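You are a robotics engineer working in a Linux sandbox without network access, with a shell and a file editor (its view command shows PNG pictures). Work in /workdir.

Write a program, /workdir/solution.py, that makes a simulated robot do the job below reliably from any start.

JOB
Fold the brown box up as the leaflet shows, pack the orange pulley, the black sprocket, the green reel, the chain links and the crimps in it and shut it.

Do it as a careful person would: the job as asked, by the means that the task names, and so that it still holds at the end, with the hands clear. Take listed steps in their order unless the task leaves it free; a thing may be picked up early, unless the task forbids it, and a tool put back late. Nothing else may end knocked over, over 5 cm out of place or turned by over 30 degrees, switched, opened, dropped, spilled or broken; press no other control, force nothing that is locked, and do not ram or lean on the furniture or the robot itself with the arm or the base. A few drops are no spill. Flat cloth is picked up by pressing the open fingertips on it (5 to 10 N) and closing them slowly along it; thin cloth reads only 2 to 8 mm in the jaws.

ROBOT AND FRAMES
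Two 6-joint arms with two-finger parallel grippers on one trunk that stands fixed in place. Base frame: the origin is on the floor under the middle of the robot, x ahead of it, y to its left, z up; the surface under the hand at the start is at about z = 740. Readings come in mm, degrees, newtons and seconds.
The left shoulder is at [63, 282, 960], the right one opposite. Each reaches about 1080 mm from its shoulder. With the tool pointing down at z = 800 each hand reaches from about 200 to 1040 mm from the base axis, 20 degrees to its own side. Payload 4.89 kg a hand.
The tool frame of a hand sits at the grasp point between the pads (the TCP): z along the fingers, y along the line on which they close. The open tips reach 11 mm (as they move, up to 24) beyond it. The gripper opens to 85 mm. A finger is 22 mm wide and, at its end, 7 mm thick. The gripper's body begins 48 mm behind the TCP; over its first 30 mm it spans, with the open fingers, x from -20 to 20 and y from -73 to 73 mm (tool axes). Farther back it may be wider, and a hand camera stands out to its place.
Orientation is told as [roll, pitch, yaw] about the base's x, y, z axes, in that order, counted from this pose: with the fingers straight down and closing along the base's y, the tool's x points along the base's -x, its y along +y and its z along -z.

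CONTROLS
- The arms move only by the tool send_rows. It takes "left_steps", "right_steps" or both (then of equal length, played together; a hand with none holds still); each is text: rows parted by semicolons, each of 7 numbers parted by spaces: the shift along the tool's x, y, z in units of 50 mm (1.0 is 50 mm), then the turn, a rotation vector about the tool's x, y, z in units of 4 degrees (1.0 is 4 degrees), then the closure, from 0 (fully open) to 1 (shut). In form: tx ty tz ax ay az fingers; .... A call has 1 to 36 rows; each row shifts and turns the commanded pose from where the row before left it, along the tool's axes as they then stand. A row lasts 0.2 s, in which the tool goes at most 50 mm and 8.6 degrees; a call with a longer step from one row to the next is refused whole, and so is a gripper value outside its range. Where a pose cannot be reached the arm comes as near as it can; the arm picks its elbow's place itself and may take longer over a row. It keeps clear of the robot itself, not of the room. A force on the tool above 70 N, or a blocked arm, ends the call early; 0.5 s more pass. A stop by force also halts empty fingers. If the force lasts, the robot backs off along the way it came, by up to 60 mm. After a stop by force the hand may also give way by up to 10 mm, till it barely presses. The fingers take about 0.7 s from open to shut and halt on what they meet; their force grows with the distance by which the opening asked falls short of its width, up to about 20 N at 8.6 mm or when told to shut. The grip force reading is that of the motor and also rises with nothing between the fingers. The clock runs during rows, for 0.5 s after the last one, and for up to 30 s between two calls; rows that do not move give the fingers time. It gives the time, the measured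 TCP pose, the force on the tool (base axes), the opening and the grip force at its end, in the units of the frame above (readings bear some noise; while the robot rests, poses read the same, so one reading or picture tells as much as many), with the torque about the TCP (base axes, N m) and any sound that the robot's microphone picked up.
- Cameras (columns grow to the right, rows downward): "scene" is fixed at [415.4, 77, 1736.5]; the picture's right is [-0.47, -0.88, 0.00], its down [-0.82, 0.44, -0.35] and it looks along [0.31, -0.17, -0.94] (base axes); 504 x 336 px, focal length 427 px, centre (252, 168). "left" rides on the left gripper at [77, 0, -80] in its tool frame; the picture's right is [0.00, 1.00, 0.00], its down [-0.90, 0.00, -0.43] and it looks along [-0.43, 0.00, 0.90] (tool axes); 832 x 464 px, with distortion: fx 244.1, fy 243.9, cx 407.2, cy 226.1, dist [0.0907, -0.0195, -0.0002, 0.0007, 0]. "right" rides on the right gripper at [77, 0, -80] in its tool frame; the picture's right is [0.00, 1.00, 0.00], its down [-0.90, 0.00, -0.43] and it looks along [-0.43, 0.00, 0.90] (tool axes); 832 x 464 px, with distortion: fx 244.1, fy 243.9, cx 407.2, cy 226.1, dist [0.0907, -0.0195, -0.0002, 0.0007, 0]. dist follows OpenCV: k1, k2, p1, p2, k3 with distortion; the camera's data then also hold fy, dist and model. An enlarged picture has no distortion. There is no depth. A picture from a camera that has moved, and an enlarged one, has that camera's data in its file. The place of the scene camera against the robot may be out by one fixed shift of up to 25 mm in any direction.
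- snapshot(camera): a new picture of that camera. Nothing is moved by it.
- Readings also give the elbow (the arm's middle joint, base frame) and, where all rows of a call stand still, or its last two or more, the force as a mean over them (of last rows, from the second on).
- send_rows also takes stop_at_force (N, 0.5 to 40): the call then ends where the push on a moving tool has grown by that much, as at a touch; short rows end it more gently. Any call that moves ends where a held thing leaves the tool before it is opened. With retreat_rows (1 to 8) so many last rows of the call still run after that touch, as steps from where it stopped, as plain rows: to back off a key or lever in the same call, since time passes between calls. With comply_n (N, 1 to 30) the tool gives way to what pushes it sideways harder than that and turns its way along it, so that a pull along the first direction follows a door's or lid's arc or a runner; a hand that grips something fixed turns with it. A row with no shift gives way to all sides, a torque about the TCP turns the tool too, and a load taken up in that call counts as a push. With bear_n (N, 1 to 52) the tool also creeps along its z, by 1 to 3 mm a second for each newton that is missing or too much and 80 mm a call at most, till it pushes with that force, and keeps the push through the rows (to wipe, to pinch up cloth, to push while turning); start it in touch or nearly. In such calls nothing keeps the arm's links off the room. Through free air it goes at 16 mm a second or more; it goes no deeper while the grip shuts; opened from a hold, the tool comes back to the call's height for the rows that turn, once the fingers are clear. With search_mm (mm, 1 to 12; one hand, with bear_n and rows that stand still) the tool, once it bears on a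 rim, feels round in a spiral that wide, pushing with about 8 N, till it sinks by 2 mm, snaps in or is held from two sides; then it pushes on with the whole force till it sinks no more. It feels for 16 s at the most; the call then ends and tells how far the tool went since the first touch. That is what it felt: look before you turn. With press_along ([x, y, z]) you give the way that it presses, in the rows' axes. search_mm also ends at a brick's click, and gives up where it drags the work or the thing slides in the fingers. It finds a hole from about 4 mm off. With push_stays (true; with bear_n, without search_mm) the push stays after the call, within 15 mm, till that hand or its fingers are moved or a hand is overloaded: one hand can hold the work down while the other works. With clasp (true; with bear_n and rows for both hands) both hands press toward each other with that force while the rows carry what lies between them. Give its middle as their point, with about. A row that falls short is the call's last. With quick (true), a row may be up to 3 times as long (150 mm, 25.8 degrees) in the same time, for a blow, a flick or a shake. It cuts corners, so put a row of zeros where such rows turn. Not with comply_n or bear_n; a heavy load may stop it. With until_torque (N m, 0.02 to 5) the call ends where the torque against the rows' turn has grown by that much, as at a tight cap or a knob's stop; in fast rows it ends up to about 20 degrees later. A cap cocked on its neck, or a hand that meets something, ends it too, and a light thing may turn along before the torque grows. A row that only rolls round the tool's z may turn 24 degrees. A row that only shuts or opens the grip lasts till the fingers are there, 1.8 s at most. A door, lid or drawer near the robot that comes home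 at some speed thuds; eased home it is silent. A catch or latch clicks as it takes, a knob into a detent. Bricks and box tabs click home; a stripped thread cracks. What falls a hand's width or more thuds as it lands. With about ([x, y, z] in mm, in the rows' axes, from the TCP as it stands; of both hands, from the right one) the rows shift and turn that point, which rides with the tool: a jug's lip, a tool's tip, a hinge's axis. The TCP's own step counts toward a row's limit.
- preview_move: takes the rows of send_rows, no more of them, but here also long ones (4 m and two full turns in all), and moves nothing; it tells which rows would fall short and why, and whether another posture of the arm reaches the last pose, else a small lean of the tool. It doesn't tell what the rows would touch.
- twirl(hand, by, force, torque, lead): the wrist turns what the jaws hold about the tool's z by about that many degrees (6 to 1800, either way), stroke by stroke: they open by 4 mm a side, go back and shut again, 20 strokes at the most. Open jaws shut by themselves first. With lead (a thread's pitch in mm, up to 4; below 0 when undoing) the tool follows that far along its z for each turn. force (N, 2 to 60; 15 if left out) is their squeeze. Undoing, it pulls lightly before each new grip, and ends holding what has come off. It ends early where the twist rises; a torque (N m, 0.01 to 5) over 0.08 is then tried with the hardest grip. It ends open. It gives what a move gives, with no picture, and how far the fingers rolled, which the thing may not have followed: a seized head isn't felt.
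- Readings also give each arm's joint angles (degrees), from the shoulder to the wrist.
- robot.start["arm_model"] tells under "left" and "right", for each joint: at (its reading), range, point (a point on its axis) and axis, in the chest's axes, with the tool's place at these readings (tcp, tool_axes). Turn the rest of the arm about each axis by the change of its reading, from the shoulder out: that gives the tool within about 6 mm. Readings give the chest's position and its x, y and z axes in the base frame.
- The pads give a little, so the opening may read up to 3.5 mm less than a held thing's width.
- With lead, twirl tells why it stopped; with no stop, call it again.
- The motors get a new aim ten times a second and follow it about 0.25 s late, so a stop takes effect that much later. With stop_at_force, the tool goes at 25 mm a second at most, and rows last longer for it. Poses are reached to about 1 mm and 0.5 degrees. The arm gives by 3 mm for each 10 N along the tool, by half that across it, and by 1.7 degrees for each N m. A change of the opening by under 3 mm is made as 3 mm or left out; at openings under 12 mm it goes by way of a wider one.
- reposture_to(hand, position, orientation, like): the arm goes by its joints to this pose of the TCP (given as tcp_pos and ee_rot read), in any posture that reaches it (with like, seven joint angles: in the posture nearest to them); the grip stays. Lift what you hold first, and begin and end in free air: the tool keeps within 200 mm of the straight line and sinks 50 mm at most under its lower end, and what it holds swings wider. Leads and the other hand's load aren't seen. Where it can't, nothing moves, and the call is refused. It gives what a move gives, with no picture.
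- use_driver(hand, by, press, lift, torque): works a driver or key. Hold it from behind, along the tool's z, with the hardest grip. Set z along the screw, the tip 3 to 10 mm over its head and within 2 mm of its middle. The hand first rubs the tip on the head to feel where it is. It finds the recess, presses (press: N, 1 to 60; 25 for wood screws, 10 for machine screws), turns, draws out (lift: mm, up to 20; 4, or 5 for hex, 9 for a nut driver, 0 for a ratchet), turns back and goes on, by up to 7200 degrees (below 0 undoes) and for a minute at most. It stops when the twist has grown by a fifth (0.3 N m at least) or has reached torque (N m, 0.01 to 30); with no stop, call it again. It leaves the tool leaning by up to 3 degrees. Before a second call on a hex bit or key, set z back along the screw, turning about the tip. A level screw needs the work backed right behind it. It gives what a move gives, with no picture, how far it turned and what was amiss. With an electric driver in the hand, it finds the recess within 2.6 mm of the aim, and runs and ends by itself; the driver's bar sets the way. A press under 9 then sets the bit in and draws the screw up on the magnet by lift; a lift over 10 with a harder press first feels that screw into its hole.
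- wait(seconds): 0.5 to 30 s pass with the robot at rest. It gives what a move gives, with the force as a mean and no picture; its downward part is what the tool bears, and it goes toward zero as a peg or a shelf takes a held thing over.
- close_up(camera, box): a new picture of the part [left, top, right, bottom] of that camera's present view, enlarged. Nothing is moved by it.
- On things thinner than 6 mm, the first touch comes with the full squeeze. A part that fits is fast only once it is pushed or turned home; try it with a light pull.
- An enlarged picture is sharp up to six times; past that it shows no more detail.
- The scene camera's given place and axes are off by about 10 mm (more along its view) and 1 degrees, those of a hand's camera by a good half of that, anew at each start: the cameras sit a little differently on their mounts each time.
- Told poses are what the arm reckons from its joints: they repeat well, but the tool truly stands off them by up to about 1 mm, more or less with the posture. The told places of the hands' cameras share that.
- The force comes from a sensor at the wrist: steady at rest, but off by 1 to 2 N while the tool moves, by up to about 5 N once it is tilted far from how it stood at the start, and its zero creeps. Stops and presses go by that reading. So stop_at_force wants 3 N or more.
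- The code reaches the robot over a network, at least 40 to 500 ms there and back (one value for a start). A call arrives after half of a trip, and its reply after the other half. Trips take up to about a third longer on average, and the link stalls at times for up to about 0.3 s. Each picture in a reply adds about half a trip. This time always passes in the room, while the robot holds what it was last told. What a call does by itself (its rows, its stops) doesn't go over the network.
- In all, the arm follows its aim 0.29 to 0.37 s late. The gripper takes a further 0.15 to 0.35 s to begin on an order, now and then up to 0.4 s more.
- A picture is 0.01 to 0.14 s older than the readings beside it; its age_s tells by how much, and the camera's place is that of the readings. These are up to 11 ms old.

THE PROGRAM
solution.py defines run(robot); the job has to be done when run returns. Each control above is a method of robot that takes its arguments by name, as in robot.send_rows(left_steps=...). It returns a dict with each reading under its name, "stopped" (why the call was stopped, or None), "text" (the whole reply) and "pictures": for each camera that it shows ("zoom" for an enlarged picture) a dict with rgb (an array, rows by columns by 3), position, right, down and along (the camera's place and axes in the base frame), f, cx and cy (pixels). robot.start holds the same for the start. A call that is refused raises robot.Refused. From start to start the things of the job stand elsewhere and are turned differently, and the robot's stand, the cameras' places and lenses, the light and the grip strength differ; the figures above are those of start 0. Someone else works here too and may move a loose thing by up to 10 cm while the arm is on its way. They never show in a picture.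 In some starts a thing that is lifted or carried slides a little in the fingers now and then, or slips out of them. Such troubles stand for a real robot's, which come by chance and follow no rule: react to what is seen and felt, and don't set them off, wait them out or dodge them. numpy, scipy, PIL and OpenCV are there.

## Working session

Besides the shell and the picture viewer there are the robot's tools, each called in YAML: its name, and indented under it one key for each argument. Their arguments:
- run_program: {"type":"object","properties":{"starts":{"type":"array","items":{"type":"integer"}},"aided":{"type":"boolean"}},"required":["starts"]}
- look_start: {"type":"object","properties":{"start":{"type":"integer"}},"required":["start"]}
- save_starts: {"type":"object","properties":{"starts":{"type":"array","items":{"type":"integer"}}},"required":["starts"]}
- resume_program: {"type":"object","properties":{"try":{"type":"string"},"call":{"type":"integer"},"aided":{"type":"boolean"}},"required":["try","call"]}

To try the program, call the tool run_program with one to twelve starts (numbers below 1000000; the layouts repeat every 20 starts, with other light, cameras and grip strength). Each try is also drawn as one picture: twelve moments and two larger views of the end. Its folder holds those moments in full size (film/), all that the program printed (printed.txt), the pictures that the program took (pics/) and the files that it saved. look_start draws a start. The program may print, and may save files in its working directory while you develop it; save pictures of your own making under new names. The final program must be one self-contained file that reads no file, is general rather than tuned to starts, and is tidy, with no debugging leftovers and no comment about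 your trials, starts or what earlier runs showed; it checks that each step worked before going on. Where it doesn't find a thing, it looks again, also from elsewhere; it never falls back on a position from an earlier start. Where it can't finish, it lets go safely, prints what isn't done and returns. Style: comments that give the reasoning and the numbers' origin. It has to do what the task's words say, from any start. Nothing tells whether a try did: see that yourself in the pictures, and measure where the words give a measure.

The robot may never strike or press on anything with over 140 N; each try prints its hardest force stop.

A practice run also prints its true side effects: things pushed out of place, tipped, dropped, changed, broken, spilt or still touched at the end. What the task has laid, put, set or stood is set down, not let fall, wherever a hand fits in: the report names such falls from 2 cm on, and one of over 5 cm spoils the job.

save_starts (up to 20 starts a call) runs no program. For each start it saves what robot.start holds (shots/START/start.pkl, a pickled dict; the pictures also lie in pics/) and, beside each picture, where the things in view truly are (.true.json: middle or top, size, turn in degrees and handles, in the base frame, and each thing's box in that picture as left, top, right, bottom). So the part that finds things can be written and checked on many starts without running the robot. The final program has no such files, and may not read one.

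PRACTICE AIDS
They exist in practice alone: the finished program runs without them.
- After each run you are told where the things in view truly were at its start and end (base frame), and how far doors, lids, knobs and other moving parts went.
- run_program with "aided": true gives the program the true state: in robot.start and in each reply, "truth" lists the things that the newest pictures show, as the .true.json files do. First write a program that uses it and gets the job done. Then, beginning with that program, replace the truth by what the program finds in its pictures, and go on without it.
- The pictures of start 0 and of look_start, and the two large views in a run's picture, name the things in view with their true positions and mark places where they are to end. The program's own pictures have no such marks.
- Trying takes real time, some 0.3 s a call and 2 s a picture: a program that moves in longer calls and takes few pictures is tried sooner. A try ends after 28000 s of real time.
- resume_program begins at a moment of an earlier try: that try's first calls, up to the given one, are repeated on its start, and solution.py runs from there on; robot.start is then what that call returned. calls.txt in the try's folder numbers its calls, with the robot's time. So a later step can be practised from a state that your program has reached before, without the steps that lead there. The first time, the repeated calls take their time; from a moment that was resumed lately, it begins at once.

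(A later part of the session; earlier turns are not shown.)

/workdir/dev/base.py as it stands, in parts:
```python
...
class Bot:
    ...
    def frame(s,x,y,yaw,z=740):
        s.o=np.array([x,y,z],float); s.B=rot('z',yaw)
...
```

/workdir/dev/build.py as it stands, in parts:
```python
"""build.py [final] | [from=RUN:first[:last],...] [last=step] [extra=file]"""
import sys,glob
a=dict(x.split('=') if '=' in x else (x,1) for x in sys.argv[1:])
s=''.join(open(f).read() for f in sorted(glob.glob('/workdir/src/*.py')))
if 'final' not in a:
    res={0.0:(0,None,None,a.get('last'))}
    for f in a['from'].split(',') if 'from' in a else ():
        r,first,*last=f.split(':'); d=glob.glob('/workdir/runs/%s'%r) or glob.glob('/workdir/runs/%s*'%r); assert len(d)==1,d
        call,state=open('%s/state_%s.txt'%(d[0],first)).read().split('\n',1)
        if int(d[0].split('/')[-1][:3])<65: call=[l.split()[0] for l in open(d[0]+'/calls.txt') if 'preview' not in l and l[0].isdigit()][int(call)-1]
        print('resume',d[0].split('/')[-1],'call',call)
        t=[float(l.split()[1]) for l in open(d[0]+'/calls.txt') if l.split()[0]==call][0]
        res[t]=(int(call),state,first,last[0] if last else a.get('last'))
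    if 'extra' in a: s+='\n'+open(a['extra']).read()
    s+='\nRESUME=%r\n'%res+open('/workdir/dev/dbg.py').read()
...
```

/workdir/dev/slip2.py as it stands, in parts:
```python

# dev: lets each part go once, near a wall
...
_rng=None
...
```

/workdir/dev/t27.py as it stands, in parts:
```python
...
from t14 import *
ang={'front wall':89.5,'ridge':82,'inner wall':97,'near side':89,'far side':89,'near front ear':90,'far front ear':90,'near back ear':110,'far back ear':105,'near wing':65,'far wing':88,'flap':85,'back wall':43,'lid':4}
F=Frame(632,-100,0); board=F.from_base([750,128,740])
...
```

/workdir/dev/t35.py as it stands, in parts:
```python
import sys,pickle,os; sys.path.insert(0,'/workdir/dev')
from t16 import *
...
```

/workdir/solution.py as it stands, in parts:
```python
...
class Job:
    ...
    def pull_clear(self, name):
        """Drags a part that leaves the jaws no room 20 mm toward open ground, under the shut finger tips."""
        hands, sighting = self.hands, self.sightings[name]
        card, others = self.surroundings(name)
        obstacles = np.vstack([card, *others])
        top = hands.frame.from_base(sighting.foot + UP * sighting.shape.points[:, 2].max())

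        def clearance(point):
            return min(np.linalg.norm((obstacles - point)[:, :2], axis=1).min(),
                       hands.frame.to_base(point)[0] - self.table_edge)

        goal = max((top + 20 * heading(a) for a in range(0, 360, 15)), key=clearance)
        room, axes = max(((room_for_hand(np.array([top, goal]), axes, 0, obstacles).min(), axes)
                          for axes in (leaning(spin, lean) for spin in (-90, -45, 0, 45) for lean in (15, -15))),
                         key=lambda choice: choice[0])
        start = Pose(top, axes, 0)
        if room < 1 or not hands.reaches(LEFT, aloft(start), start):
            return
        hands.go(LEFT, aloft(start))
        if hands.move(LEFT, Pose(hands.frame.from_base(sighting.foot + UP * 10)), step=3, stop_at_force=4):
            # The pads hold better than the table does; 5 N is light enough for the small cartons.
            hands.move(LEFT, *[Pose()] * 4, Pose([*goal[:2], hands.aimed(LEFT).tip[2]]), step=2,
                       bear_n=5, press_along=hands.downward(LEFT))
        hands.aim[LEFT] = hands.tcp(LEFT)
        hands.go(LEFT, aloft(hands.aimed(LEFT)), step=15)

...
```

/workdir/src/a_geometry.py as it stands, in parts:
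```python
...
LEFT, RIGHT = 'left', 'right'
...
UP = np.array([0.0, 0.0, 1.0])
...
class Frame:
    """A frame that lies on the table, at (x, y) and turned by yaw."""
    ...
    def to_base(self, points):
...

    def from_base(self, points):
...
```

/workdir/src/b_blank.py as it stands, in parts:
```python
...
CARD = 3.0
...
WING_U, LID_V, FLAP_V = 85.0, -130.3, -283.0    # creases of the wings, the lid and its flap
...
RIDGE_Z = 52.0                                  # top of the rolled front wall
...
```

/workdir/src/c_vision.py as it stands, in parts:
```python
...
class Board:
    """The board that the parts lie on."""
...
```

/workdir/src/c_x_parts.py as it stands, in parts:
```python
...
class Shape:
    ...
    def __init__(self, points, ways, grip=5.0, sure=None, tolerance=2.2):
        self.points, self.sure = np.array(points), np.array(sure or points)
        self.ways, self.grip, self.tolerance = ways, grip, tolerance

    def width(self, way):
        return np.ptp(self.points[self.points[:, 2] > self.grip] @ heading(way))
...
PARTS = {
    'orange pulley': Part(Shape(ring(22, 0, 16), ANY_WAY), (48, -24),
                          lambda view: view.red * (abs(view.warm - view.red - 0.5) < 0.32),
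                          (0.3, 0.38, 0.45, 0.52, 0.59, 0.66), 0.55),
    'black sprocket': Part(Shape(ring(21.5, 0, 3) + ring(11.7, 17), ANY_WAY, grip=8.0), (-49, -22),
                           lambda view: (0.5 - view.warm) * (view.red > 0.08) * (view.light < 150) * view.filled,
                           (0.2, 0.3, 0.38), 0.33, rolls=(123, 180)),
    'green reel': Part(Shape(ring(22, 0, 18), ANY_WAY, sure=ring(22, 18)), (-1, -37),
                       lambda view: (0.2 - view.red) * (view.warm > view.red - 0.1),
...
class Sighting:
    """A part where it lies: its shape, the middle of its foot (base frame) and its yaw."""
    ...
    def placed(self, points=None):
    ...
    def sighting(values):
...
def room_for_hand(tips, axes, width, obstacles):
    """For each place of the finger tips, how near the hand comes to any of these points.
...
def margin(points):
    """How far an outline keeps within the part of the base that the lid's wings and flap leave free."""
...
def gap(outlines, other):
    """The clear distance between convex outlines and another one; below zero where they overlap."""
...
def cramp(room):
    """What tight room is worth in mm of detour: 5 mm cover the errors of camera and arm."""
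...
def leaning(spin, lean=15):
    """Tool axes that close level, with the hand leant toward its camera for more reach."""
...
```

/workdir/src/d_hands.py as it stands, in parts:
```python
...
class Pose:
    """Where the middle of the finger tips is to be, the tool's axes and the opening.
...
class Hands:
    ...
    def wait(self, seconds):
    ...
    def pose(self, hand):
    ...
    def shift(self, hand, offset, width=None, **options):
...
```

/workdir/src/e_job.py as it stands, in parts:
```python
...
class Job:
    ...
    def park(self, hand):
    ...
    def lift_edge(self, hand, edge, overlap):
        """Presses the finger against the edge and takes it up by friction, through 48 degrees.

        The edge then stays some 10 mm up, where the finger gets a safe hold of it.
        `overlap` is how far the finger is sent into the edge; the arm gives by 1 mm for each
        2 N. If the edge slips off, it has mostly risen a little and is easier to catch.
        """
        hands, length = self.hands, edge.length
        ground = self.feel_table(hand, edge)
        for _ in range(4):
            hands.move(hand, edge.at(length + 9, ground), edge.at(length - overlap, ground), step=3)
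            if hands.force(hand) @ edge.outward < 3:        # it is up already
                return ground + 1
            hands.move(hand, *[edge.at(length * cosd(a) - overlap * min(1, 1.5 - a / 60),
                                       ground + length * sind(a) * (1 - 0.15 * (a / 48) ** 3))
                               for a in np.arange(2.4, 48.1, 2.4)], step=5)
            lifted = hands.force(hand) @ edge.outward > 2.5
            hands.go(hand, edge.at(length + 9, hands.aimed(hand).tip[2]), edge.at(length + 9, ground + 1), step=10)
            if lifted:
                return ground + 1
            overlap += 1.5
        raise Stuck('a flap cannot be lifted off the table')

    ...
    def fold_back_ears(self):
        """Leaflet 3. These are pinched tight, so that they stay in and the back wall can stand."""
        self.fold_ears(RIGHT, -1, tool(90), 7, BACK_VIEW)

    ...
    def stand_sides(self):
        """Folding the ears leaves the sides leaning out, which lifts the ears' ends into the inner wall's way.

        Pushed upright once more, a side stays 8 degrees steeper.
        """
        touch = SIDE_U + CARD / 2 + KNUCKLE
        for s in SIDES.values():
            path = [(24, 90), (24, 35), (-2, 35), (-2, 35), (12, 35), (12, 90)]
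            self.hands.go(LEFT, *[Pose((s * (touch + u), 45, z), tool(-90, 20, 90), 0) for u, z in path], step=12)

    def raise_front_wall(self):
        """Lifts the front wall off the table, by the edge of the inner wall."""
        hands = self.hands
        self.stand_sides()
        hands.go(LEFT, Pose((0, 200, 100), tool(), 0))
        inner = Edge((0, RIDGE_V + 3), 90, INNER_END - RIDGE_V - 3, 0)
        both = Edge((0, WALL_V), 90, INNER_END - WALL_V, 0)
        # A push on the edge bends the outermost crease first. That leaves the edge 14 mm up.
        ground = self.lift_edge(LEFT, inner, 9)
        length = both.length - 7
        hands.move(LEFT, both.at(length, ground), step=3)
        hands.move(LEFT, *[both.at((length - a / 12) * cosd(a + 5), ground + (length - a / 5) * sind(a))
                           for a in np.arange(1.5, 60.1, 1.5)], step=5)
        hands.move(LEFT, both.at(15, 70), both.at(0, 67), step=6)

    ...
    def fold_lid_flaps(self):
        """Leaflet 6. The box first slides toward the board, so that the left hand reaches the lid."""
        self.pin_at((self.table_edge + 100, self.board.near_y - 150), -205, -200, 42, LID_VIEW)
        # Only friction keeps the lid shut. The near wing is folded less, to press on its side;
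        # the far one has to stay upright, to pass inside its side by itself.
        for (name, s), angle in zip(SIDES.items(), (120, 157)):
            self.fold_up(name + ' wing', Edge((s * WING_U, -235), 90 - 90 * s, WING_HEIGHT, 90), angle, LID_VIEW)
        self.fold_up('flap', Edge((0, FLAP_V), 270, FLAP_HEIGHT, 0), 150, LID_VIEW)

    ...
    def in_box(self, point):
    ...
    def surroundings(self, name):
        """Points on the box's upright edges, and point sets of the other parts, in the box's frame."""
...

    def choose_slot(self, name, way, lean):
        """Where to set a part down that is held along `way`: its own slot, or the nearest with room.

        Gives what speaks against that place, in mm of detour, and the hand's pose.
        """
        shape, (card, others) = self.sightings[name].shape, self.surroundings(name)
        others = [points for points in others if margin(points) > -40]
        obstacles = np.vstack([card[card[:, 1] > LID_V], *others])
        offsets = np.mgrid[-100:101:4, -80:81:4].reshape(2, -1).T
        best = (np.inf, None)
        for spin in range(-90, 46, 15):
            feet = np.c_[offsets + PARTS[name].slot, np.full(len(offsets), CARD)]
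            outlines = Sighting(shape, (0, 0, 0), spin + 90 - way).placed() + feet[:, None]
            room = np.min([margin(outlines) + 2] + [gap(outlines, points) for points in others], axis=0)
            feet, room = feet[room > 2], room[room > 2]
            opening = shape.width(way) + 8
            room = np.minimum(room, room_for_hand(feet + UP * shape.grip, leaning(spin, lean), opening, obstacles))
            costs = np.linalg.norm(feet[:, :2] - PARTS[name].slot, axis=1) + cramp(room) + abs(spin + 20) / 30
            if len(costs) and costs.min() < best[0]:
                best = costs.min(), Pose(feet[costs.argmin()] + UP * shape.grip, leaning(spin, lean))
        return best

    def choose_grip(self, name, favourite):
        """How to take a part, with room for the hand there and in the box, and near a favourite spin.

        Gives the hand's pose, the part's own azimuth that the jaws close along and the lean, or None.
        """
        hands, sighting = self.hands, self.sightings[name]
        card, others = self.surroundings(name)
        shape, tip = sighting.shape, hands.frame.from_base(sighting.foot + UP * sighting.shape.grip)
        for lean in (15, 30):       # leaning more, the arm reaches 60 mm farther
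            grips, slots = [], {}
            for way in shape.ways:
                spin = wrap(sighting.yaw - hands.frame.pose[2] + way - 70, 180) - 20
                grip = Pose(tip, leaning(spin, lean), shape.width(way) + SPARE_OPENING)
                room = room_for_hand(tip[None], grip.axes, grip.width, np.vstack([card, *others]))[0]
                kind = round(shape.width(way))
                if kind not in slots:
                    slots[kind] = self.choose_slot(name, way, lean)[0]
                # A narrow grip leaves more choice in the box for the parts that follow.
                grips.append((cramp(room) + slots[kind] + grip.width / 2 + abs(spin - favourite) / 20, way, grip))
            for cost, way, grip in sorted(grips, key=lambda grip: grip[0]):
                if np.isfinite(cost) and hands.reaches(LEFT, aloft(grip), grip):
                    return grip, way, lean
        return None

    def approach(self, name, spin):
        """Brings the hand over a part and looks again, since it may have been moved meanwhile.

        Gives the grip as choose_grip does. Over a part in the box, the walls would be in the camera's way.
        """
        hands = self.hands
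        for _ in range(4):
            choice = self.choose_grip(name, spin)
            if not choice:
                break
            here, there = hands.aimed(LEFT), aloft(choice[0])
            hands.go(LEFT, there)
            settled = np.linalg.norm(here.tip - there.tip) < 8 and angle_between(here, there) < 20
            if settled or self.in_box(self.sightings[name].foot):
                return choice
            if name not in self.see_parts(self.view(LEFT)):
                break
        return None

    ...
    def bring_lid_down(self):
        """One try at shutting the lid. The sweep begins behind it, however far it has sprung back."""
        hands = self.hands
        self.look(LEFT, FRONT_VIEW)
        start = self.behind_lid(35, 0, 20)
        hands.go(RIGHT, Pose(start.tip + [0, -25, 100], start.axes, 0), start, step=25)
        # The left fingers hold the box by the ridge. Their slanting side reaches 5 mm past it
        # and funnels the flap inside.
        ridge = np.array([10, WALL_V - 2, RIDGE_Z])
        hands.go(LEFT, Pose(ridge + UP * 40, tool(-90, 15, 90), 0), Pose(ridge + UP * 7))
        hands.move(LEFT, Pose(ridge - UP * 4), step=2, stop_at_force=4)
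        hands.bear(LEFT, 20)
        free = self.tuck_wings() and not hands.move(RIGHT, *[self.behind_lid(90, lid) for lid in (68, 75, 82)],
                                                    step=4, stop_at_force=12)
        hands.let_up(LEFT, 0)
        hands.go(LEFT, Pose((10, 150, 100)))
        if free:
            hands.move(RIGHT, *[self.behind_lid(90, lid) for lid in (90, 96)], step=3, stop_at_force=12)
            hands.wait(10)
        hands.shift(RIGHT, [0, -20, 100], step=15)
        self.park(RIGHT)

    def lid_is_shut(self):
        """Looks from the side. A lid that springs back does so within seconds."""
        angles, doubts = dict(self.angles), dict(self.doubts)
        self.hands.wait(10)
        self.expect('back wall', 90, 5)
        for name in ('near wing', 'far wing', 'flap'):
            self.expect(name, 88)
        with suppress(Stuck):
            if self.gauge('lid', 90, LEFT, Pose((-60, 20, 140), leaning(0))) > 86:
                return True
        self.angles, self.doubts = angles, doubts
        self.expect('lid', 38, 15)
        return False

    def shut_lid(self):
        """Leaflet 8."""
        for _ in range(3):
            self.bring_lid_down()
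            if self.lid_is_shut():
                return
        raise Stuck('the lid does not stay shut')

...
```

```bash
cd /workdir; sed -n 1,224p src/c_vision.py
```

```text
# ---------------------------------------------------------------- seeing the box
# Things are told apart by the logs of colour ratios, which shadows leave alone, counted from the
# green table's own values in the same picture:
#               red / green     red / blue
#     floor        +0.16           +0.1
#     card      +0.2 to +0.6    +0.3 to +0.9     (the more where card lights card)

def hues(rgb):
    return (np.log(rgb[..., 0] / rgb[..., k]) for k in (1, 2))


def true_colours(rgb):
    """The picture smoothed, with clipped channels rebuilt, and balanced so that the lit table is a grey of 150."""
    clipped = rgb > 249
    rgb = rgb + 4                   # black is to have no hue
    # A colour cast trades red for blue, so the table's excess of green over both stays at 0.24 to 0.4.
    red, warm = hues(cv2.GaussianBlur(rgb, (0, 0), 2))
    table = (abs(warm - 2 * red - 0.33) < 0.13) & (abs(warm) < 0.45) & (rgb[..., 1] > 50) & ~clipped.any(axis=2)
    gains = (1.14, 1.0, 1.2)        # those of an average camera
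    if table.sum() > 1000:
        tint = np.median(red[table]), np.median(warm[table])
        gains = np.exp([-tint[0], 0, tint[1] - tint[0]]) * 150 / np.percentile(rgb[table][:, 1], 80)
    r, g, b = cv2.split(rgb * np.float32(gains))
    # From card to wood to the pulley, green / blue grows from 1.1 to 1.5 and red / green from 1.3 to 2.
    # White paper, which clips in blue too, and the yellow duster are left alone.
    g = np.where(clipped[..., 1] & ~clipped[..., 2], np.maximum(g, 1.1 * b), g)
    r = np.where(clipped[..., 0] & (g < 1.55 * b), np.maximum(r, 1.13 * g * (g / b) ** 1.6), r)
    return cv2.GaussianBlur(cv2.merge([r, g, b]), (0, 0), 0.9)


class View:
    """A hand camera's picture without distortion, and where the camera stood."""

    def __init__(self, hand, picture, mount):
        self.hand = hand
        self.focal = np.array([picture['f'], picture.get('fy', picture['f'])])
        self.centre = np.array([picture['cx'], picture['cy']])
        matrix = np.diag([*self.focal, 1.0])
        matrix[:2, 2] = self.centre
        rgb, distortion = picture['rgb'].astype(np.float32), np.array(picture.get('dist', np.zeros(5)), float)
        self.rgb = cv2.undistort(rgb, matrix, distortion)
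        self.filled = cv2.undistort(np.ones_like(rgb[..., 0]), matrix, distortion) > 0.5     # all but a black border
        self.told_position = np.array(picture['position'], float)
        self.told_axes = np.array([picture['right'], picture['down'], picture['along']], float)
        self.set_mount(mount)

        self.smooth = true_colours(self.rgb)
        self.red, self.warm = hues(self.smooth)
        self.light = self.smooth[..., 1]
        self.table = (abs(self.red) < 0.085) & (abs(self.warm) < 0.15) & (self.light > 30)
        self.card = (self.red > 0.13) & (self.red < 0.7) & (self.warm > 0.22) & (self.light > 32)
        self.backdrop = self.table | (self.warm < 0.18) & (self.light > 55)

    def set_mount(self, mount):
        """Corrects the told place by the mount's error: a shift (mm) and a turn (degrees)."""
        self.position = self.told_position + mount[:3] @ self.told_axes
        self.axes = Rotation.from_rotvec(np.radians(mount[3:])).as_matrix() @ self.told_axes

    def project(self, points):
        local = (points - self.position) @ self.axes.T
        return local[..., :2] / np.maximum(local[..., 2:], 10.0) * self.focal + self.centre

    def on_plane(self, pixels, z):
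        """Where the rays of these pixels meet the level plane at height z."""
        pixels = np.asarray(pixels, float)
        rays = np.concatenate([(pixels - self.centre) / self.focal, np.ones(pixels.shape[:-1] + (1,))], -1)
        rays = rays @ self.axes
        return self.position + rays * (z - self.position[2]) / np.minimum(rays[..., 2:], -0.05)

    @staticmethod
    def lookup(image, pixels):
        """The image's nearest values; zero outside it."""
        column, row = np.moveaxis(np.round(pixels).astype(int), -1, 0)
        inside = (column >= 0) & (column < image.shape[1]) & (row >= 0) & (row < image.shape[0])
        return image[np.where(inside, row, 0), np.where(inside, column, 0)] * inside

    def paint(self, polygons):
        """A mask of the picture, set where any of these polygons (base frame) would show."""
        mask = np.zeros(self.red.shape, np.uint8)
        for polygon in polygons:
            corners = np.clip(self.project(polygon), -2e4, 2e4)
            cv2.fillPoly(mask, [np.round(corners * 16).astype(np.int32)], 1, shift=4)
        return mask


class Outline:
    """Points of the box that should lie on its outline in a view, and where that is seen to run."""

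    def __init__(self, view, places):
        self.view = view
        covered = view.paint([face for name in PANELS for face in slab(name, places)])
        names, points, normals = [], [], []
        for index, (name, panel) in enumerate(PANELS.items()):
            rotation, shift = places[name]
            middle = panel.edge @ rotation.T + shift
            pixel = view.project(middle)
            along = view.project(middle + panel.tangent @ rotation.T) - pixel
            across = along[:, ::-1] * [1, -1] / np.maximum(np.linalg.norm(along, axis=1, keepdims=True), 1e-6)
            thickness = view.project(middle + rotation[:, 2]) - pixel
            for normal in (across, -across):
                # Of the edge's two faces, the one that stands farther out draws the outline.
                point = panel.edge + np.outer(np.sign((thickness * normal).sum(1)), UP * CARD / 2)
                rim = view.project(point @ rotation.T + shift)
                free = view.lookup(view.filled, rim)
                for distance in (2.5, 4.5):
                    free &= view.lookup(covered, rim + distance * normal) == 0
                names.append(np.full(free.sum(), index))
                points.append(point[free])
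                normals.append(normal[free])
        self.panel, self.point, self.normal = map(np.concatenate, (names, points, normals))
        self.found = np.zeros(len(self.panel), bool)
        self.seen = np.zeros((len(self.panel), 2))

    def placed(self, places):
        rotations, shifts = (np.array(part)[self.panel] for part in zip(*places.values()))
        return np.einsum('nij,nj->ni', rotations, self.point) + shifts

    def match(self, places, reach):
        """Seeks across the outline, `reach` pixels each way, for the nearest step off the card."""
        if not len(self.panel):
            return
        view, rim = self.view, self.view.project(self.placed(places))
        steps = np.arange(-reach - 3, reach + 3.1, 0.5)
        pixels = (rim[:, None] + steps[:, None] * self.normal[:, None]).astype(np.float32)
        colour = cv2.remap(view.smooth, pixels[..., 0], pixels[..., 1], cv2.INTER_LINEAR,
                           borderMode=cv2.BORDER_REPLICATE)
        warm = np.log(colour[..., 0] / colour[..., 2])
        # The step lies where the colour is an even mix of those 2.5 pixels to either side.
        count = len(steps) - 11
        inner, here, after, outer = (slice(k, k + count) for k in (0, 5, 6, 11))
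        mix = colour[:, inner] + colour[:, outer]
        level = np.log(mix[..., 0] / mix[..., 2])
        before, behind = warm[:, here] - level, warm[:, after] - level
        step = (view.lookup(view.card, pixels[:, inner]) & view.lookup(view.backdrop, pixels[:, outer])
                & (before >= -0.004) & (behind < 0.004) & (before > behind))
        offset = steps[here] + 0.5 * before / np.maximum(before - behind, 1e-6)
        best = np.argmin(np.where(step, abs(offset), np.inf), axis=1)
        rows = np.arange(len(best))
        self.found = step[rows, best]
        self.seen = rim + np.where(self.found, offset[rows, best], 0)[:, None] * self.normal

    def errors(self, places):
        return ((self.view.project(self.placed(places)) - self.seen) * self.normal).sum(1)[self.found]

    def tally(self, places):
        """How many points agree with the picture, and how many have bare table on their card side."""
        inside = self.view.project(self.placed(places)) - 3.5 * self.normal
        bare = self.view.table & (self.view.light > 60)     # the dark gripper's hue is mere noise
        return int((abs(self.errors(places)) < 1.5).sum()), int(self.view.lookup(bare, inside).sum())


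def search_box(view, frame, angles, shift, swing):
    """Tries all places within `shift` mm and `swing` degrees; gives the one that suits the view best."""
    places = folded(angles, frame)
    outline = Outline(view, places)
    if len(outline.panel) < 20:
        return frame
    pick = slice(None, None, max(1, len(outline.panel) // 120))
    rim = outline.placed(places)[pick]
    outward = outline.normal[pick] @ view.axes[:2]
    outward -= np.outer(outward[:, 2], np.ones(3)) * (rim - view.position) / (rim - view.position)[:, 2:]
    outward /= np.linalg.norm(outward, axis=1, keepdims=True)
    evidence = view.card.astype(np.float32) - view.table
    best = frame.pose
    for step, shift, swing in ((10.0, shift, swing), (3.0, 12.0, 4.0)):
        probes = [frame.from_base(rim + side * step * outward) for side in (-1, 1)]
        grid = np.mgrid[-shift:shift + 1:step, -shift:shift + 1:step].reshape(2, -1).T + best[:2]
        offsets = np.c_[grid, np.zeros(len(grid))][:, None]
        scores = []
        for yaw in best[2] + np.arange(-swing, swing + 0.1, step / 3):
            inside, outside = (view.lookup(evidence, view.project(Frame(0, 0, yaw).to_base(p) + offsets))
                               for p in probes)
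            score = (inside - outside).sum(1)
            scores.append((score.max(), *grid[score.argmax()], yaw))
        best = np.array(max(scores)[1:])
    return Frame(*best)


def search_crease(view, frame, angles, name, board):
    """Tries all angles of one crease; gives the one that covers most card and least backdrop.

    Of angles that the view cannot tell apart, it is the one nearest to what is expected.
    """
    evidence = (view.card * 1.0 - view.backdrop) * (1 - view.paint([board.corners]))
    scores = {}
    for angle in range(0, 111, 5):
        places = folded({**angles, name: angle}, frame)
        covered = view.paint([face for panel in PANELS for face in slab(panel, places)])
        scores[angle] = evidence[covered > 0].sum() - 3 * abs(angle - angles[name])
    return max(scores, key=scores.get)


class Fit:
    """Fits the box's outline to views: its place, its loose creases and, if asked, the camera mounts.

    `doubts` tells for each loose crease how far, in degrees, it may be off the given angle.
    """

    def __init__(self, views, frame, angles, doubts, mounts=None):
        hands = list(mounts or ())
        start = np.concatenate([frame.pose, [angles.get(name, 0.0) for name in doubts]]
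                               + [mounts[hand] for hand in hands])
        # The mounts are off by about 5 mm and 0.5 degrees, as the task says.
        spread = np.concatenate([[30, 30, 10], list(doubts.values())] + [[5, 5, 5, 0.6, 0.6, 0.6]] * len(hands))

        def adopt(values):
            self.frame = Frame(*values[:3])
            self.angles = {**angles, **dict(zip(doubts, values[3:]))}
            self.mounts = dict(zip(hands, values[3 + len(doubts):].reshape(-1, 6)))
            for view in views:
                if view.hand in self.mounts:
                    view.set_mount(self.mounts[view.hand])
            return folded(self.angles, self.frame)

        def residuals(values, outlines, tolerance):
            places = adopt(values)
            errors = np.concatenate([outline.errors(places) for outline in outlines])
            # Errors along one edge go together, so a point counts as good to only two pixels;
            # those beyond the tolerance count ever less.
            soft = np.sign(errors) * tolerance * np.sqrt(np.log1p((errors / tolerance) ** 2))
            return np.concatenate([soft / 2, (values - start) / spread])
```

```bash
cd /workdir; for d in runs/07[5-9]_* runs/08[1-4]_*; do [ -f $d/trace.txt ] && grep -E "shut_lid.* \| r tip" $d/trace.txt | grep -E "aim \[ *-3[01]\.[0-9 ]+ +39\.[0-9 ]+ +45" | sed "s|^|$d |" | cut -c1-190; done | tail -30
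```

```text
runs/079_start1001 356 t950 shut_lid:1588 bring_lid_down:1566 | r tip [-30.8  38.   50.9] aim [-31.   39.4  45.6] F [-2.1 -0.2 11.5] w 0.0 g 31 lid=92 flap=88 
runs/079_start1029 358 t898 shut_lid:1588 bring_lid_down:1566 | r tip [-30.3  38.4  51.1] aim [-31.   39.4  45.6] F [0.3 0.7 1.9] w 0.0 g 27 lid=92 flap=88 ['stopped in row 10 (right hand): 
runs/079_start1033 347 t854 shut_lid:1588 bring_lid_down:1566 | r tip [-29.7  37.7  51.3] aim [-31.   39.4  45.6] F [0.  0.8 2.2] w 0.0 g 17 lid=92 flap=88 ['stopped in row 10 (right hand): 
runs/079_start1060 360 t857 shut_lid:1588 bring_lid_down:1566 | r tip [-30.3  38.1  51.5] aim [-31.   39.4  45.6] F [-0.2 -0.1  2. ] w 0.0 g 35 lid=92 flap=88 ns=90 ['stopped in row 10 (righ
runs/079_start1062 348 t867 shut_lid:1588 bring_lid_down:1566 | r tip [-29.9  38.3  50.8] aim [-31.   39.4  45.6] F [-2.  -2.5 12.2] w 0.0 g 11 lid=92 flap=89 
runs/079_start17 359 t921 shut_lid:1588 bring_lid_down:1566 | r tip [-30.1  37.8  51.3] aim [-31.   39.4  45.6] F [1.3 0.5 1.9] w 0.0 g 20 lid=92 flap=88 ns=90 ['stopped in row 10 (right han
runs/079_start206 361 t846 shut_lid:1588 bring_lid_down:1566 | r tip [-30.6  37.7  51.4] aim [-31.   39.4  45.6] F [0.6 0.4 2.8] w 0.0 g 24 lid=92 flap=88 ns=90 ['stopped in row 10 (right ha
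runs/079_start5 346 t878 shut_lid:1588 bring_lid_down:1566 | r tip [-29.8  38.   51.2] aim [-31.   39.4  45.6] F [0.1 1.1 2. ] w 0.0 g 28 lid=92 flap=88 ns=90 ['stopped in row 10 (right hand
runs/082_start17 496 t1212 shut_lid:1623 bring_lid_down:1601 | r tip [-30.   38.   51.4] aim [-31.   39.4  45.6] F [0.7 0.2 2.2] w 0.0 g 20 lid=92 flap=88 bw=91 ['stopped in row 10 (right ha
runs/083_start300 456 t1042 shut_lid:1623 bring_lid_down:1601 | r tip [-30.3  37.5  51.3] aim [-31.   39.4  45.6] F [0.7 0.5 2.1] w 0.0 g 34 lid=92 flap=88 ns=90 ['stopped in row 10 (right h
runs/083_start301 580 t1288 shut_lid:1623 bring_lid_down:1601 | r tip [-30.2  38.1  50.5] aim [-31.   39.4  45.6] F [ 0.9 -1.7 10.8] w 0.0 g 35 lid=92 flap=88 
runs/083_start304 451 t1104 shut_lid:1623 bring_lid_down:1601 | r tip [-30.6  38.3  50.4] aim [-31.   39.4  45.6] F [0.7 0.3 2.1] w 0.0 g 31 lid=92 flap=88 ['stopped in row 10 (right hand): 
runs/083_start307 546 t1215 shut_lid:1623 bring_lid_down:1601 | r tip [-30.2  38.4  51. ] aim [-31.   39.4  45.6] F [-2.  -0.6 11.6] w 0.0 g 13 lid=92 flap=88 ns=90 
runs/084_start303 492 t1090 shut_lid:1635 bring_lid_down:1613 | r tip [-30.2  37.7  51.5] aim [-31.   39.4  45.6] F [0.5 0.5 1.9] w 0.0 g 18 lid=92 flap=88 ns=90 ['stopped in row 10 (right h
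runs/084_start308 516 t1107 shut_lid:1635 bring_lid_down:1613 | r tip [-30.5  37.3  61.1] aim [-31.   39.4  45.6] F [-0.7 -0.8  3.1] w 0.0 g 11 lid=87 flap=93 ['stopped in row 9 (right hand)
runs/084_start308 536 t1186 shut_lid:1635 bring_lid_down:1613 | r tip [-30.1  37.6  61.2] aim [-31.   39.4  45.6] F [0.3 0.  2.7] w 0.0 g 10 lid=90 ['stopped in row 9 (right hand): the force
runs/084_start310 617 t1678 shut_lid:1635 bring_lid_down:1613 | r tip [-30.3  38.2  51.5] aim [-31.   39.4  45.6] F [0.4 0.4 2.6] w 0.0 g 26 lid=92 flap=88 ['stopped in row 10 (right hand): 
runs/084_start312 534 t1152 shut_lid:1635 bring_lid_down:1613 | r tip [-30.1  38.   51.1] aim [-31.   39.4  45.6] F [0.4 0.6 1.9] w 0.0 g 26 lid=92 flap=88 ['stopped in row 10 (right hand): 
```

```bash
cd /workdir; grep -E "pull_clear" runs/084_start306/trace.txt | cut -c1-170 | sed -n '1,12p;33,48p'; grep -E "pull_clear" runs/084_start309/trace.txt | cut -c1-170 | head -12; grep -E "PULL|crim\(|crim [A-Z]" runs/084_start306/printed.txt | tail -22 | cut -c1-150
```

```text
385 t965 pull_clear:1694 pull_clear:1465 | l tip [57.5 11.5 73.5] aim [57.4 11.5 74. ] F [ 0.5 -0.4  0. ] w 0.0 g 24  
386 t969 pull_clear:1694 pull_clear:1466 | l tip [57.8 11.3 33.1] aim [57.4 11.5 13. ] F [-0.2  0.   0.8] w 0.0 g 24  ['stopped in row 17 (left hand): the force on the to
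387 t973 pull_clear:1694 pull_clear:1468 | l tip [52.5 30.9 25.2] aim [52.2 30.9 33.1] F [-0.4  0.9  1.8] w 0.0 g 24  
388 t975 pull_clear:1694 pull_clear:1471 | l tip [51.8 31.1 73.1] aim [52.5 30.9 74. ] F [-0.3  0.   0.3] w 0.0 g 24  
394 t989 pull_clear:1694 pull_clear:1465 | l tip [55.  14.8 74. ] aim [55.4 14.1 74. ] F [-0.5  0.2  0.5] w 0.0 g 24  
395 t994 pull_clear:1694 pull_clear:1466 | l tip [56.2 14.9 33.3] aim [55.4 14.1 13. ] F [ 0.1 -0.3  0.5] w 0.0 g 24  ['stopped in row 17 (left hand): the force on the to
396 t997 pull_clear:1694 pull_clear:1468 | l tip [49.6 33.8 27.3] aim [50.2 33.5 33.3] F [ 0.9 -1.   3.2] w 0.0 g 24  
397 t1000 pull_clear:1694 pull_clear:1471 | l tip [49.2 34.1 72.9] aim [49.6 33.8 74. ] F [-0.1 -0.1 -0.7] w 0.0 g 24  
401 t1008 pull_clear:1694 pull_clear:1465 | l tip [56.7 20.6 73.4] aim [56.9 20.3 74. ] F [-0.5  0.1 -0.2] w 0.0 g 24  
402 t1012 pull_clear:1694 pull_clear:1466 | l tip [57.6 20.  33.9] aim [56.9 20.3 13. ] F [-0.  -0.2  0.5] w 0.0 g 24  ['stopped in row 16 (left hand): the force on the t
403 t1016 pull_clear:1694 pull_clear:1468 | l tip [47.5 37.9 28.2] aim [46.9 37.7 33.9] F [-0.3 -0.9  3.4] w 0.0 g 24  
404 t1018 pull_clear:1694 pull_clear:1471 | l tip [46.9 38.3 72.6] aim [47.5 37.9 74. ] F [ 0.1 -0.1 -0.2] w 0.0 g 24  
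443 t1114 pull_clear:1694 pull_clear:1465 | l tip [50.8 22.9 73.6] aim [50.5 23.  74. ] F [ 0.1 -0.3  0.3] w 0.0 g 24  
444 t1119 pull_clear:1694 pull_clear:1466 | l tip [50.3 22.8 23.3] aim [50.5 23.  13. ] F [0.2 0.1 0.3] w 0.0 g 24  ['stopped in row 19 (left hand): the force on the tool
445 t1123 pull_clear:1694 pull_clear:1468 | l tip [36.5 36.1 23.4] aim [36.4 37.1 23.3] F [ 2.4 -2.7  5.6] w 0.0 g 23  
446 t1125 pull_clear:1694 pull_clear:1471 | l tip [35.9 37.1 71.1] aim [36.5 36.1 74. ] F [ 0.   0.4 -0.3] w 0.0 g 24  
473 t1185 pull_clear:1694 pull_clear:1465 | l tip [ 94.  148.5  74.1] aim [ 93.9 148.   74. ] F [-0.7  0.2 -0.1] w 0.0 g 24  
474 t1190 pull_clear:1694 pull_clear:1466 | l tip [ 94.3 148.3  27.1] aim [ 93.9 148.   10. ] F [-0.4  0.3  0.7] w 0.0 g 24  ['stopped in row 19 (left hand): the force on
475 t1194 pull_clear:1694 pull_clear:1468 | l tip [ 93.8 127.8  19.2] aim [ 93.9 128.   27.1] F [-0.5 -0.3  2.3] w 0.0 g 23  
476 t1196 pull_clear:1694 pull_clear:1471 | l tip [ 93.9 128.   73.3] aim [ 93.8 127.8  74. ] F [ 0.2  0.5 -0.2] w 0.0 g 24  
486 t1220 pull_clear:1694 pull_clear:1465 | l tip [ 93.9 145.   73.7] aim [ 94.  144.8  74. ] F [-0.6  0.6  0.5] w 0.0 g 25  
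487 t1225 pull_clear:1694 pull_clear:1466 | l tip [ 94.  144.7  25.8] aim [ 94.  144.8  10. ] F [ 0.4 -0.3  0.7] w 0.0 g 25  ['stopped in row 19 (left hand): the force on
488 t1229 pull_clear:1694 pull_clear:1468 | l tip [ 94.1 124.5  18.3] aim [ 94.  124.8  25.8] F [-0.3  0.   1.3] w 0.0 g 24  
489 t1231 pull_clear:1694 pull_clear:1471 | l tip [ 93.9 124.7  73.2] aim [ 94.1 124.5  74. ] F [ 0.4 -0.2 -0.9] w 0.0 g 25  
499 t1258 pull_clear:1694 pull_clear:1465 | l tip [ 92.2 148.9  73.6] aim [ 93.4 148.4  74. ] F [-0.1 -0.1  0.3] w 0.0 g 26  
500 t1262 pull_clear:1694 pull_clear:1466 | l tip [ 94.7 147.8  27. ] aim [ 93.4 148.4  10. ] F [-0.6  0.2  0.9] w 0.0 g 23  ['stopped in row 19 (left hand): the force on
501 t1266 pull_clear:1694 pull_clear:1468 | l tip [ 93.2 128.4  19.8] aim [ 93.4 128.4  27. ] F [-0.2  1.   4.5] w 0.0 g 24  
502 t1268 pull_clear:1694 pull_clear:1471 | l tip [ 93.  128.9  72.3] aim [ 93.2 128.4  74. ] F [-0.  -0.4  0.2] w 0.0 g 25  
502 t1056 pull_clear:1694 pull_clear:1465 | l tip [ 99.4 140.3  74.1] aim [ 98.4 141.1  74. ] F [0.6 0.1 0.6] w 0.0 g 26  
503 t1060 pull_clear:1694 pull_clear:1466 | l tip [ 99.2 140.7  26.5] aim [ 98.4 141.1  10. ] F [-0.1 -0.3  0. ] w 0.0 g 26  ['stopped in row 19 (left hand): the force on
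504 t1064 pull_clear:1694 pull_clear:1468 | l tip [ 97.7 121.1  21.4] aim [ 98.4 121.1  26.5] F [0.1 0.6 1.7] w 0.0 g 26  
505 t1066 pull_clear:1694 pull_clear:1471 | l tip [ 98.2 121.8  73.7] aim [ 97.7 121.1  74. ] F [-0.5 -0.3 -1.1] w 0.0 g 25  
515 t1084 pull_clear:1694 pull_clear:1465 | l tip [ 97.4 135.9  73.3] aim [ 98.  135.2  74. ] F [ 0.2  0.5 -0.9] w 0.0 g 26  
516 t1088 pull_clear:1694 pull_clear:1466 | l tip [ 98.2 135.3  25.6] aim [ 98.  135.2  10. ] F [-0.6 -1.   1.2] w 0.0 g 26  ['stopped in row 19 (left hand): the force on
517 t1092 pull_clear:1694 pull_clear:1468 | l tip [103.  116.3  20.3] aim [103.1 115.8  25.6] F [-0.5 -0.1  1.5] w 0.0 g 25  
518 t1094 pull_clear:1694 pull_clear:1471 | l tip [102.6 116.4  73.5] aim [103.  116.3  74. ] F [ 0.2 -0.3 -0.7] w 0.0 g 26  
528 t1114 pull_clear:1694 pull_clear:1465 | l tip [ 98.6 137.4  73.3] aim [ 98.8 137.1  74. ] F [0.2 0.1 0.3] w 0.0 g 25  
529 t1118 pull_clear:1694 pull_clear:1466 | l tip [100.  136.4  25.9] aim [ 98.8 137.1  10. ] F [-0.4 -0.9  0.1] w 0.0 g 25  ['stopped in row 19 (left hand): the force on
530 t1121 pull_clear:1694 pull_clear:1468 | l tip [ 97.2 117.4  21.2] aim [ 98.8 117.1  25.9] F [0.8 0.2 0.7] w 0.0 g 24  
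531 t1123 pull_clear:1694 pull_clear:1471 | l tip [ 97.4 117.5  73.6] aim [ 97.2 117.4  74. ] F [ 0.4 -0.5 -1. ] w 0.0 g 24  
   PULL chain links 434
   PULL chain links 441
    450 out crim(208,271,10) e1.7 y-2
    453 out crim(208,270,10) e1.0 y-0
    471 out crim(94,148,0) e2.8 y-2
   PULL crimps 471
    484 out crim(94,145,0) e5.2 y6
   PULL crimps 484
    497 out crim(93,148,0) e1.9 y-1
   PULL crimps 497
    510 out crim(93,143,0) e5.1 y5
   PULL crimps 510
    523 out crim(94,145,0) e3.8 y1
   PULL crimps 523
    536 out crim(94,146,0) e2.7 y-3
   PULL crimps 536
    549 out crim(94,142,0) e5.3 y3
   PULL crimps 549
    562 out crim(93,145,0) e1.6 y-4
   PULL crimps 562
    575 out crim(93,140,0) e4.9 y8
   PULL crimps 575
```

```bash
cd /workdir; rm -rf src_v5; cp -r src src_v5; python3 - <<'EOF'
p='/workdir/src/e_job.py'; s=open(p).read()
def rep(a,b):
    global s
    assert s.count(a)==1,a
    s=s.replace(a,b)
a=s.index("    def choose_slot"); b=s.index("    def choose_grip")
s=s[:a]+'''    def choose_slot(self, name, way, lean):
        """Where to set a part down that is held along `way`: its own slot, or the nearest with room.

        If the base is full, it goes on top of another part where both fit under the lid.
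        Gives what speaks against that place, in mm of detour, and the hand's pose.
        """
        shape, (card, others) = self.sightings[name].shape, self.surroundings(name)
        others = [points for points in others if margin(points) > -40]
        obstacles = np.vstack([card[card[:, 1] > LID_V], *others])
        base = np.mgrid[-100:101:4, -80:81:4, 0:1].reshape(3, -1).T + (*PARTS[name].slot, CARD)
        tops = [(*points.mean(axis=0)[:2], points[:, 2].max() + 4) for points in others]
        tops = np.reshape([top for top in tops if top[2] + shape.height < RIDGE_Z - 4], (-1, 3))
        for places, neighbours, detour in ((base, others, 0), (tops, [], 200)):
            slots = []
            for spin in range(-90, 46, 15):
                outlines = Sighting(shape, (0, 0, 0), spin + 90 - way).placed() + places[:, None]
                room = np.min([margin(outlines) + 2] + [gap(outlines, points) for points in neighbours], axis=0)
                tips, room, axes = places[room > 2] + UP * shape.grip, room[room > 2], leaning(spin, lean)
                room = np.minimum(room, room_for_hand(tips, axes, shape.width(way) + 8, obstacles))
                costs = np.linalg.norm(tips[:, :2] - PARTS[name].slot, axis=1) + cramp(room) + abs(spin + 20) / 30
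                if np.isfinite(costs).any():
                    slots.append((costs.min() + detour, Pose(tips[costs.argmin()], axes)))
            if slots:
                return min(slots, key=lambda slot: slot[0])
        return np.inf, None

'''+s[b:]
rep('''        shape, tip = sighting.shape, hands.frame.from_base(sighting.foot + UP * sighting.shape.grip)
        # Leaning more, the arm reaches 60 mm farther; leaning back, it clears a wall on the camera's side.
        for lean in (15, 30, -15):
            grips, slots = [], {}
''','''        shape, tip = sighting.shape, hands.frame.from_base(sighting.foot + UP * sighting.shape.grip)
        # Leaning more, the arm reaches 60 mm farther; leaning back, it clears a wall on the camera's side.
        # Upright, the tips can stay over the board's rim and still hold a part that lies against it.
        for lean, lowest in ((15, 0), (30, 0), (-15, 0), (0, Board.HEIGHT + 2)):
            grips, slots, tip[2] = [], {}, max(tip[2], lowest)
''')
rep('''        for _ in range(4):
            choice = self.choose_grip(name, spin)
''','''        for looks_left in (2, 1, 0):
            choice = self.choose_grip(name, spin)
''')
rep('''            if settled or self.in_box(self.sightings[name].foot):''','''            if settled or not looks_left or self.in_box(self.sightings[name].foot):''')
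rep('''        """One try at shutting the lid. The sweep begins behind it, however far it has sprung back."""''',
'''        """One try at shutting the lid; True if it is felt to come down level with the walls.

        The sweep begins behind it, however far it has sprung back.
        """''')
rep('''            hands.wait(10)
        hands.shift(RIGHT, [0, -20, 100], step=15)
        self.park(RIGHT)
''','''            hands.wait(10)
        level = hands.pose(RIGHT).tip[2] < RIDGE_Z + 3
        hands.shift(RIGHT, [0, -20, 100], step=15)
        self.park(RIGHT)
        return free and level
''')
rep('''            self.bring_lid_down()
            if self.lid_is_shut():
''','''            level = self.bring_lid_down()
            if self.lid_is_shut() and level:
''')
rep("sighting.foot + UP * sighting.shape.points[:, 2].max())","sighting.foot + UP * sighting.shape.height)")
open(p,'w').write(s)
p='/workdir/src/c_x_parts.py'; s=open(p).read()
rep('''        self.ways, self.grip, self.tolerance = ways, grip, tolerance
''','''        self.ways, self.grip, self.tolerance = ways, grip, tolerance
        self.height = self.points[:, 2].max()
''')
open(p,'w').write(s)
EOF
cat > dev/t34.py <<'EOF'
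"""choose_slot/choose_grip offline"""
import sys,time; sys.path.insert(0,'/workdir/dev')
from t14 import *
np.set_printoptions(precision=1,suppress=True,linewidth=200)
class R:
    start=dict(left_ee_rot=[0,0,0],right_ee_rot=[0,0,0],left_tcp_pos=[0,0,0],right_tcp_pos=[0,0,0],left_width=60,right_width=0)
job=Job(R()); job.table_edge=533; job.hands.frame=F=Frame(633,-100,0); job.board=Board(Frame(753,125,0)); job.hands.reaches=lambda *a:True
job.angles={'front wall':89.5,'ridge':82,'inner wall':97,'near side':89,'far side':89,'near front ear':90,'far front ear':90,'near back ear':100,'far back ear':100,'near wing':65,'far wing':88,'flap':85,'back wall':43,'lid':4}
def put(n,p,yaw=0,k=0): job.sightings[n]=Sighting(PARTS[n].shapes[k],F.to_base(p),yaw)
def show(n):
    t=time.time(); c=job.choose_grip(n,-10)
    if not c: print(n,None); return
    cost,slot=job.choose_slot(n,c[1],c[2]); print(n,'grip',c[0].tip,c[0].width,'way',c[1],'lean',c[2],'slot',round(cost),slot.tip,'%.1fs'%(time.time()-t)); return slot
P={'orange pulley':(31,270,10),'black sprocket':(70,190,10),'green reel':(115,269,10),'chain links':(161,189,10),'crimps':(206,270,10)}
for n,p in P.items(): put(n,p)
for n in P:
    s=show(n); put(n,(*s.tip[:2],3))
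print('crowded')
for n,p in P.items(): put(n,p)
put('orange pulley',(46,-24,3)); put('black sprocket',(-29,-20,3)); put('green reel',(6,18,3)); put('chain links',(164,187,10))
s=show('chain links'); put('chain links',(*s.tip[:2],3)); show('crimps')
print('rim')
job.sightings={}; put('crimps',(94,146,0),20); show('crimps')
job.sightings={}; put('black sprocket',(29,140,0),20,2); show('black sprocket')
job.sightings={}; put('orange pulley',(29,128,0),20); show('orange pulley')
EOF
python3 dev/t34.py
```

```text
orange pulley grip [ 31. 270.  15.] 57.99999999999999 way 75 lean 15 slot 0 [ 48. -24.   8.] 0.4s
black sprocket grip [ 70. 190.  18.] 37.4 way 75 lean 15 slot 1 [-49. -22.  11.] 0.4s
green reel grip [115. 269.  15.] 57.99999999999999 way 75 lean 15 slot 1 [ -1. -37.   8.] 0.3s
chain links grip [161. 189.  15.] 48.0 way 90 lean 15 slot 2 [28. 31.  8.] 0.7s
crimps grip [206. 270.  15.] 44.0 way 90 lean 15 slot 2 [-30.  31.   8.] 0.9s
crowded
chain links grip [164. 187.  15.] 48.0 way 90 lean 15 slot 226 [ 6. 18. 30.] 0.6s
crimps grip [206. 270.  15.] 44.0 way 90 lean 15 slot 54 [-50.  19.   8.] 0.8s
rim
crimps grip [ 94. 146.  12.] 44.0 way 90 lean 0 slot 1 [-30.  31.   8.] 1.1s
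black sprocket grip [ 29. 140.  12.] 57.0 way 60 lean 0 slot 0 [-49. -22.  11.] 0.7s
orange pulley grip [ 29. 128.   5.] 58.0 way 165 lean 15 slot 0 [ 48. -24.   8.] 0.3s
```

```bash
cd /workdir; python3 - <<'EOF'
p='/workdir/src/e_job.py'; s=open(p).read()
s=s.replace("points[:, 2].max() + 4) for points in others]","points[:, 2].max()) for points in others]").replace("top[2] + shape.height < RIDGE_Z - 4]","top[2] + shape.height < RIDGE_Z - 2 * CARD]")
open(p,'w').write(s)
EOF
python3 dev/t34.py | sed -n 6,8p; python3 dev/build.py extra=dev/slip2.py
```

```text
crowded
chain links grip [164. 187.  15.] 48.0 way 90 lean 15 slot 259 [ 6. 18. 26.] 0.6s
crimps grip [206. 270.  15.] 44.0 way 90 lean 15 slot 54 [-50.  19.   8.] 0.8s
```

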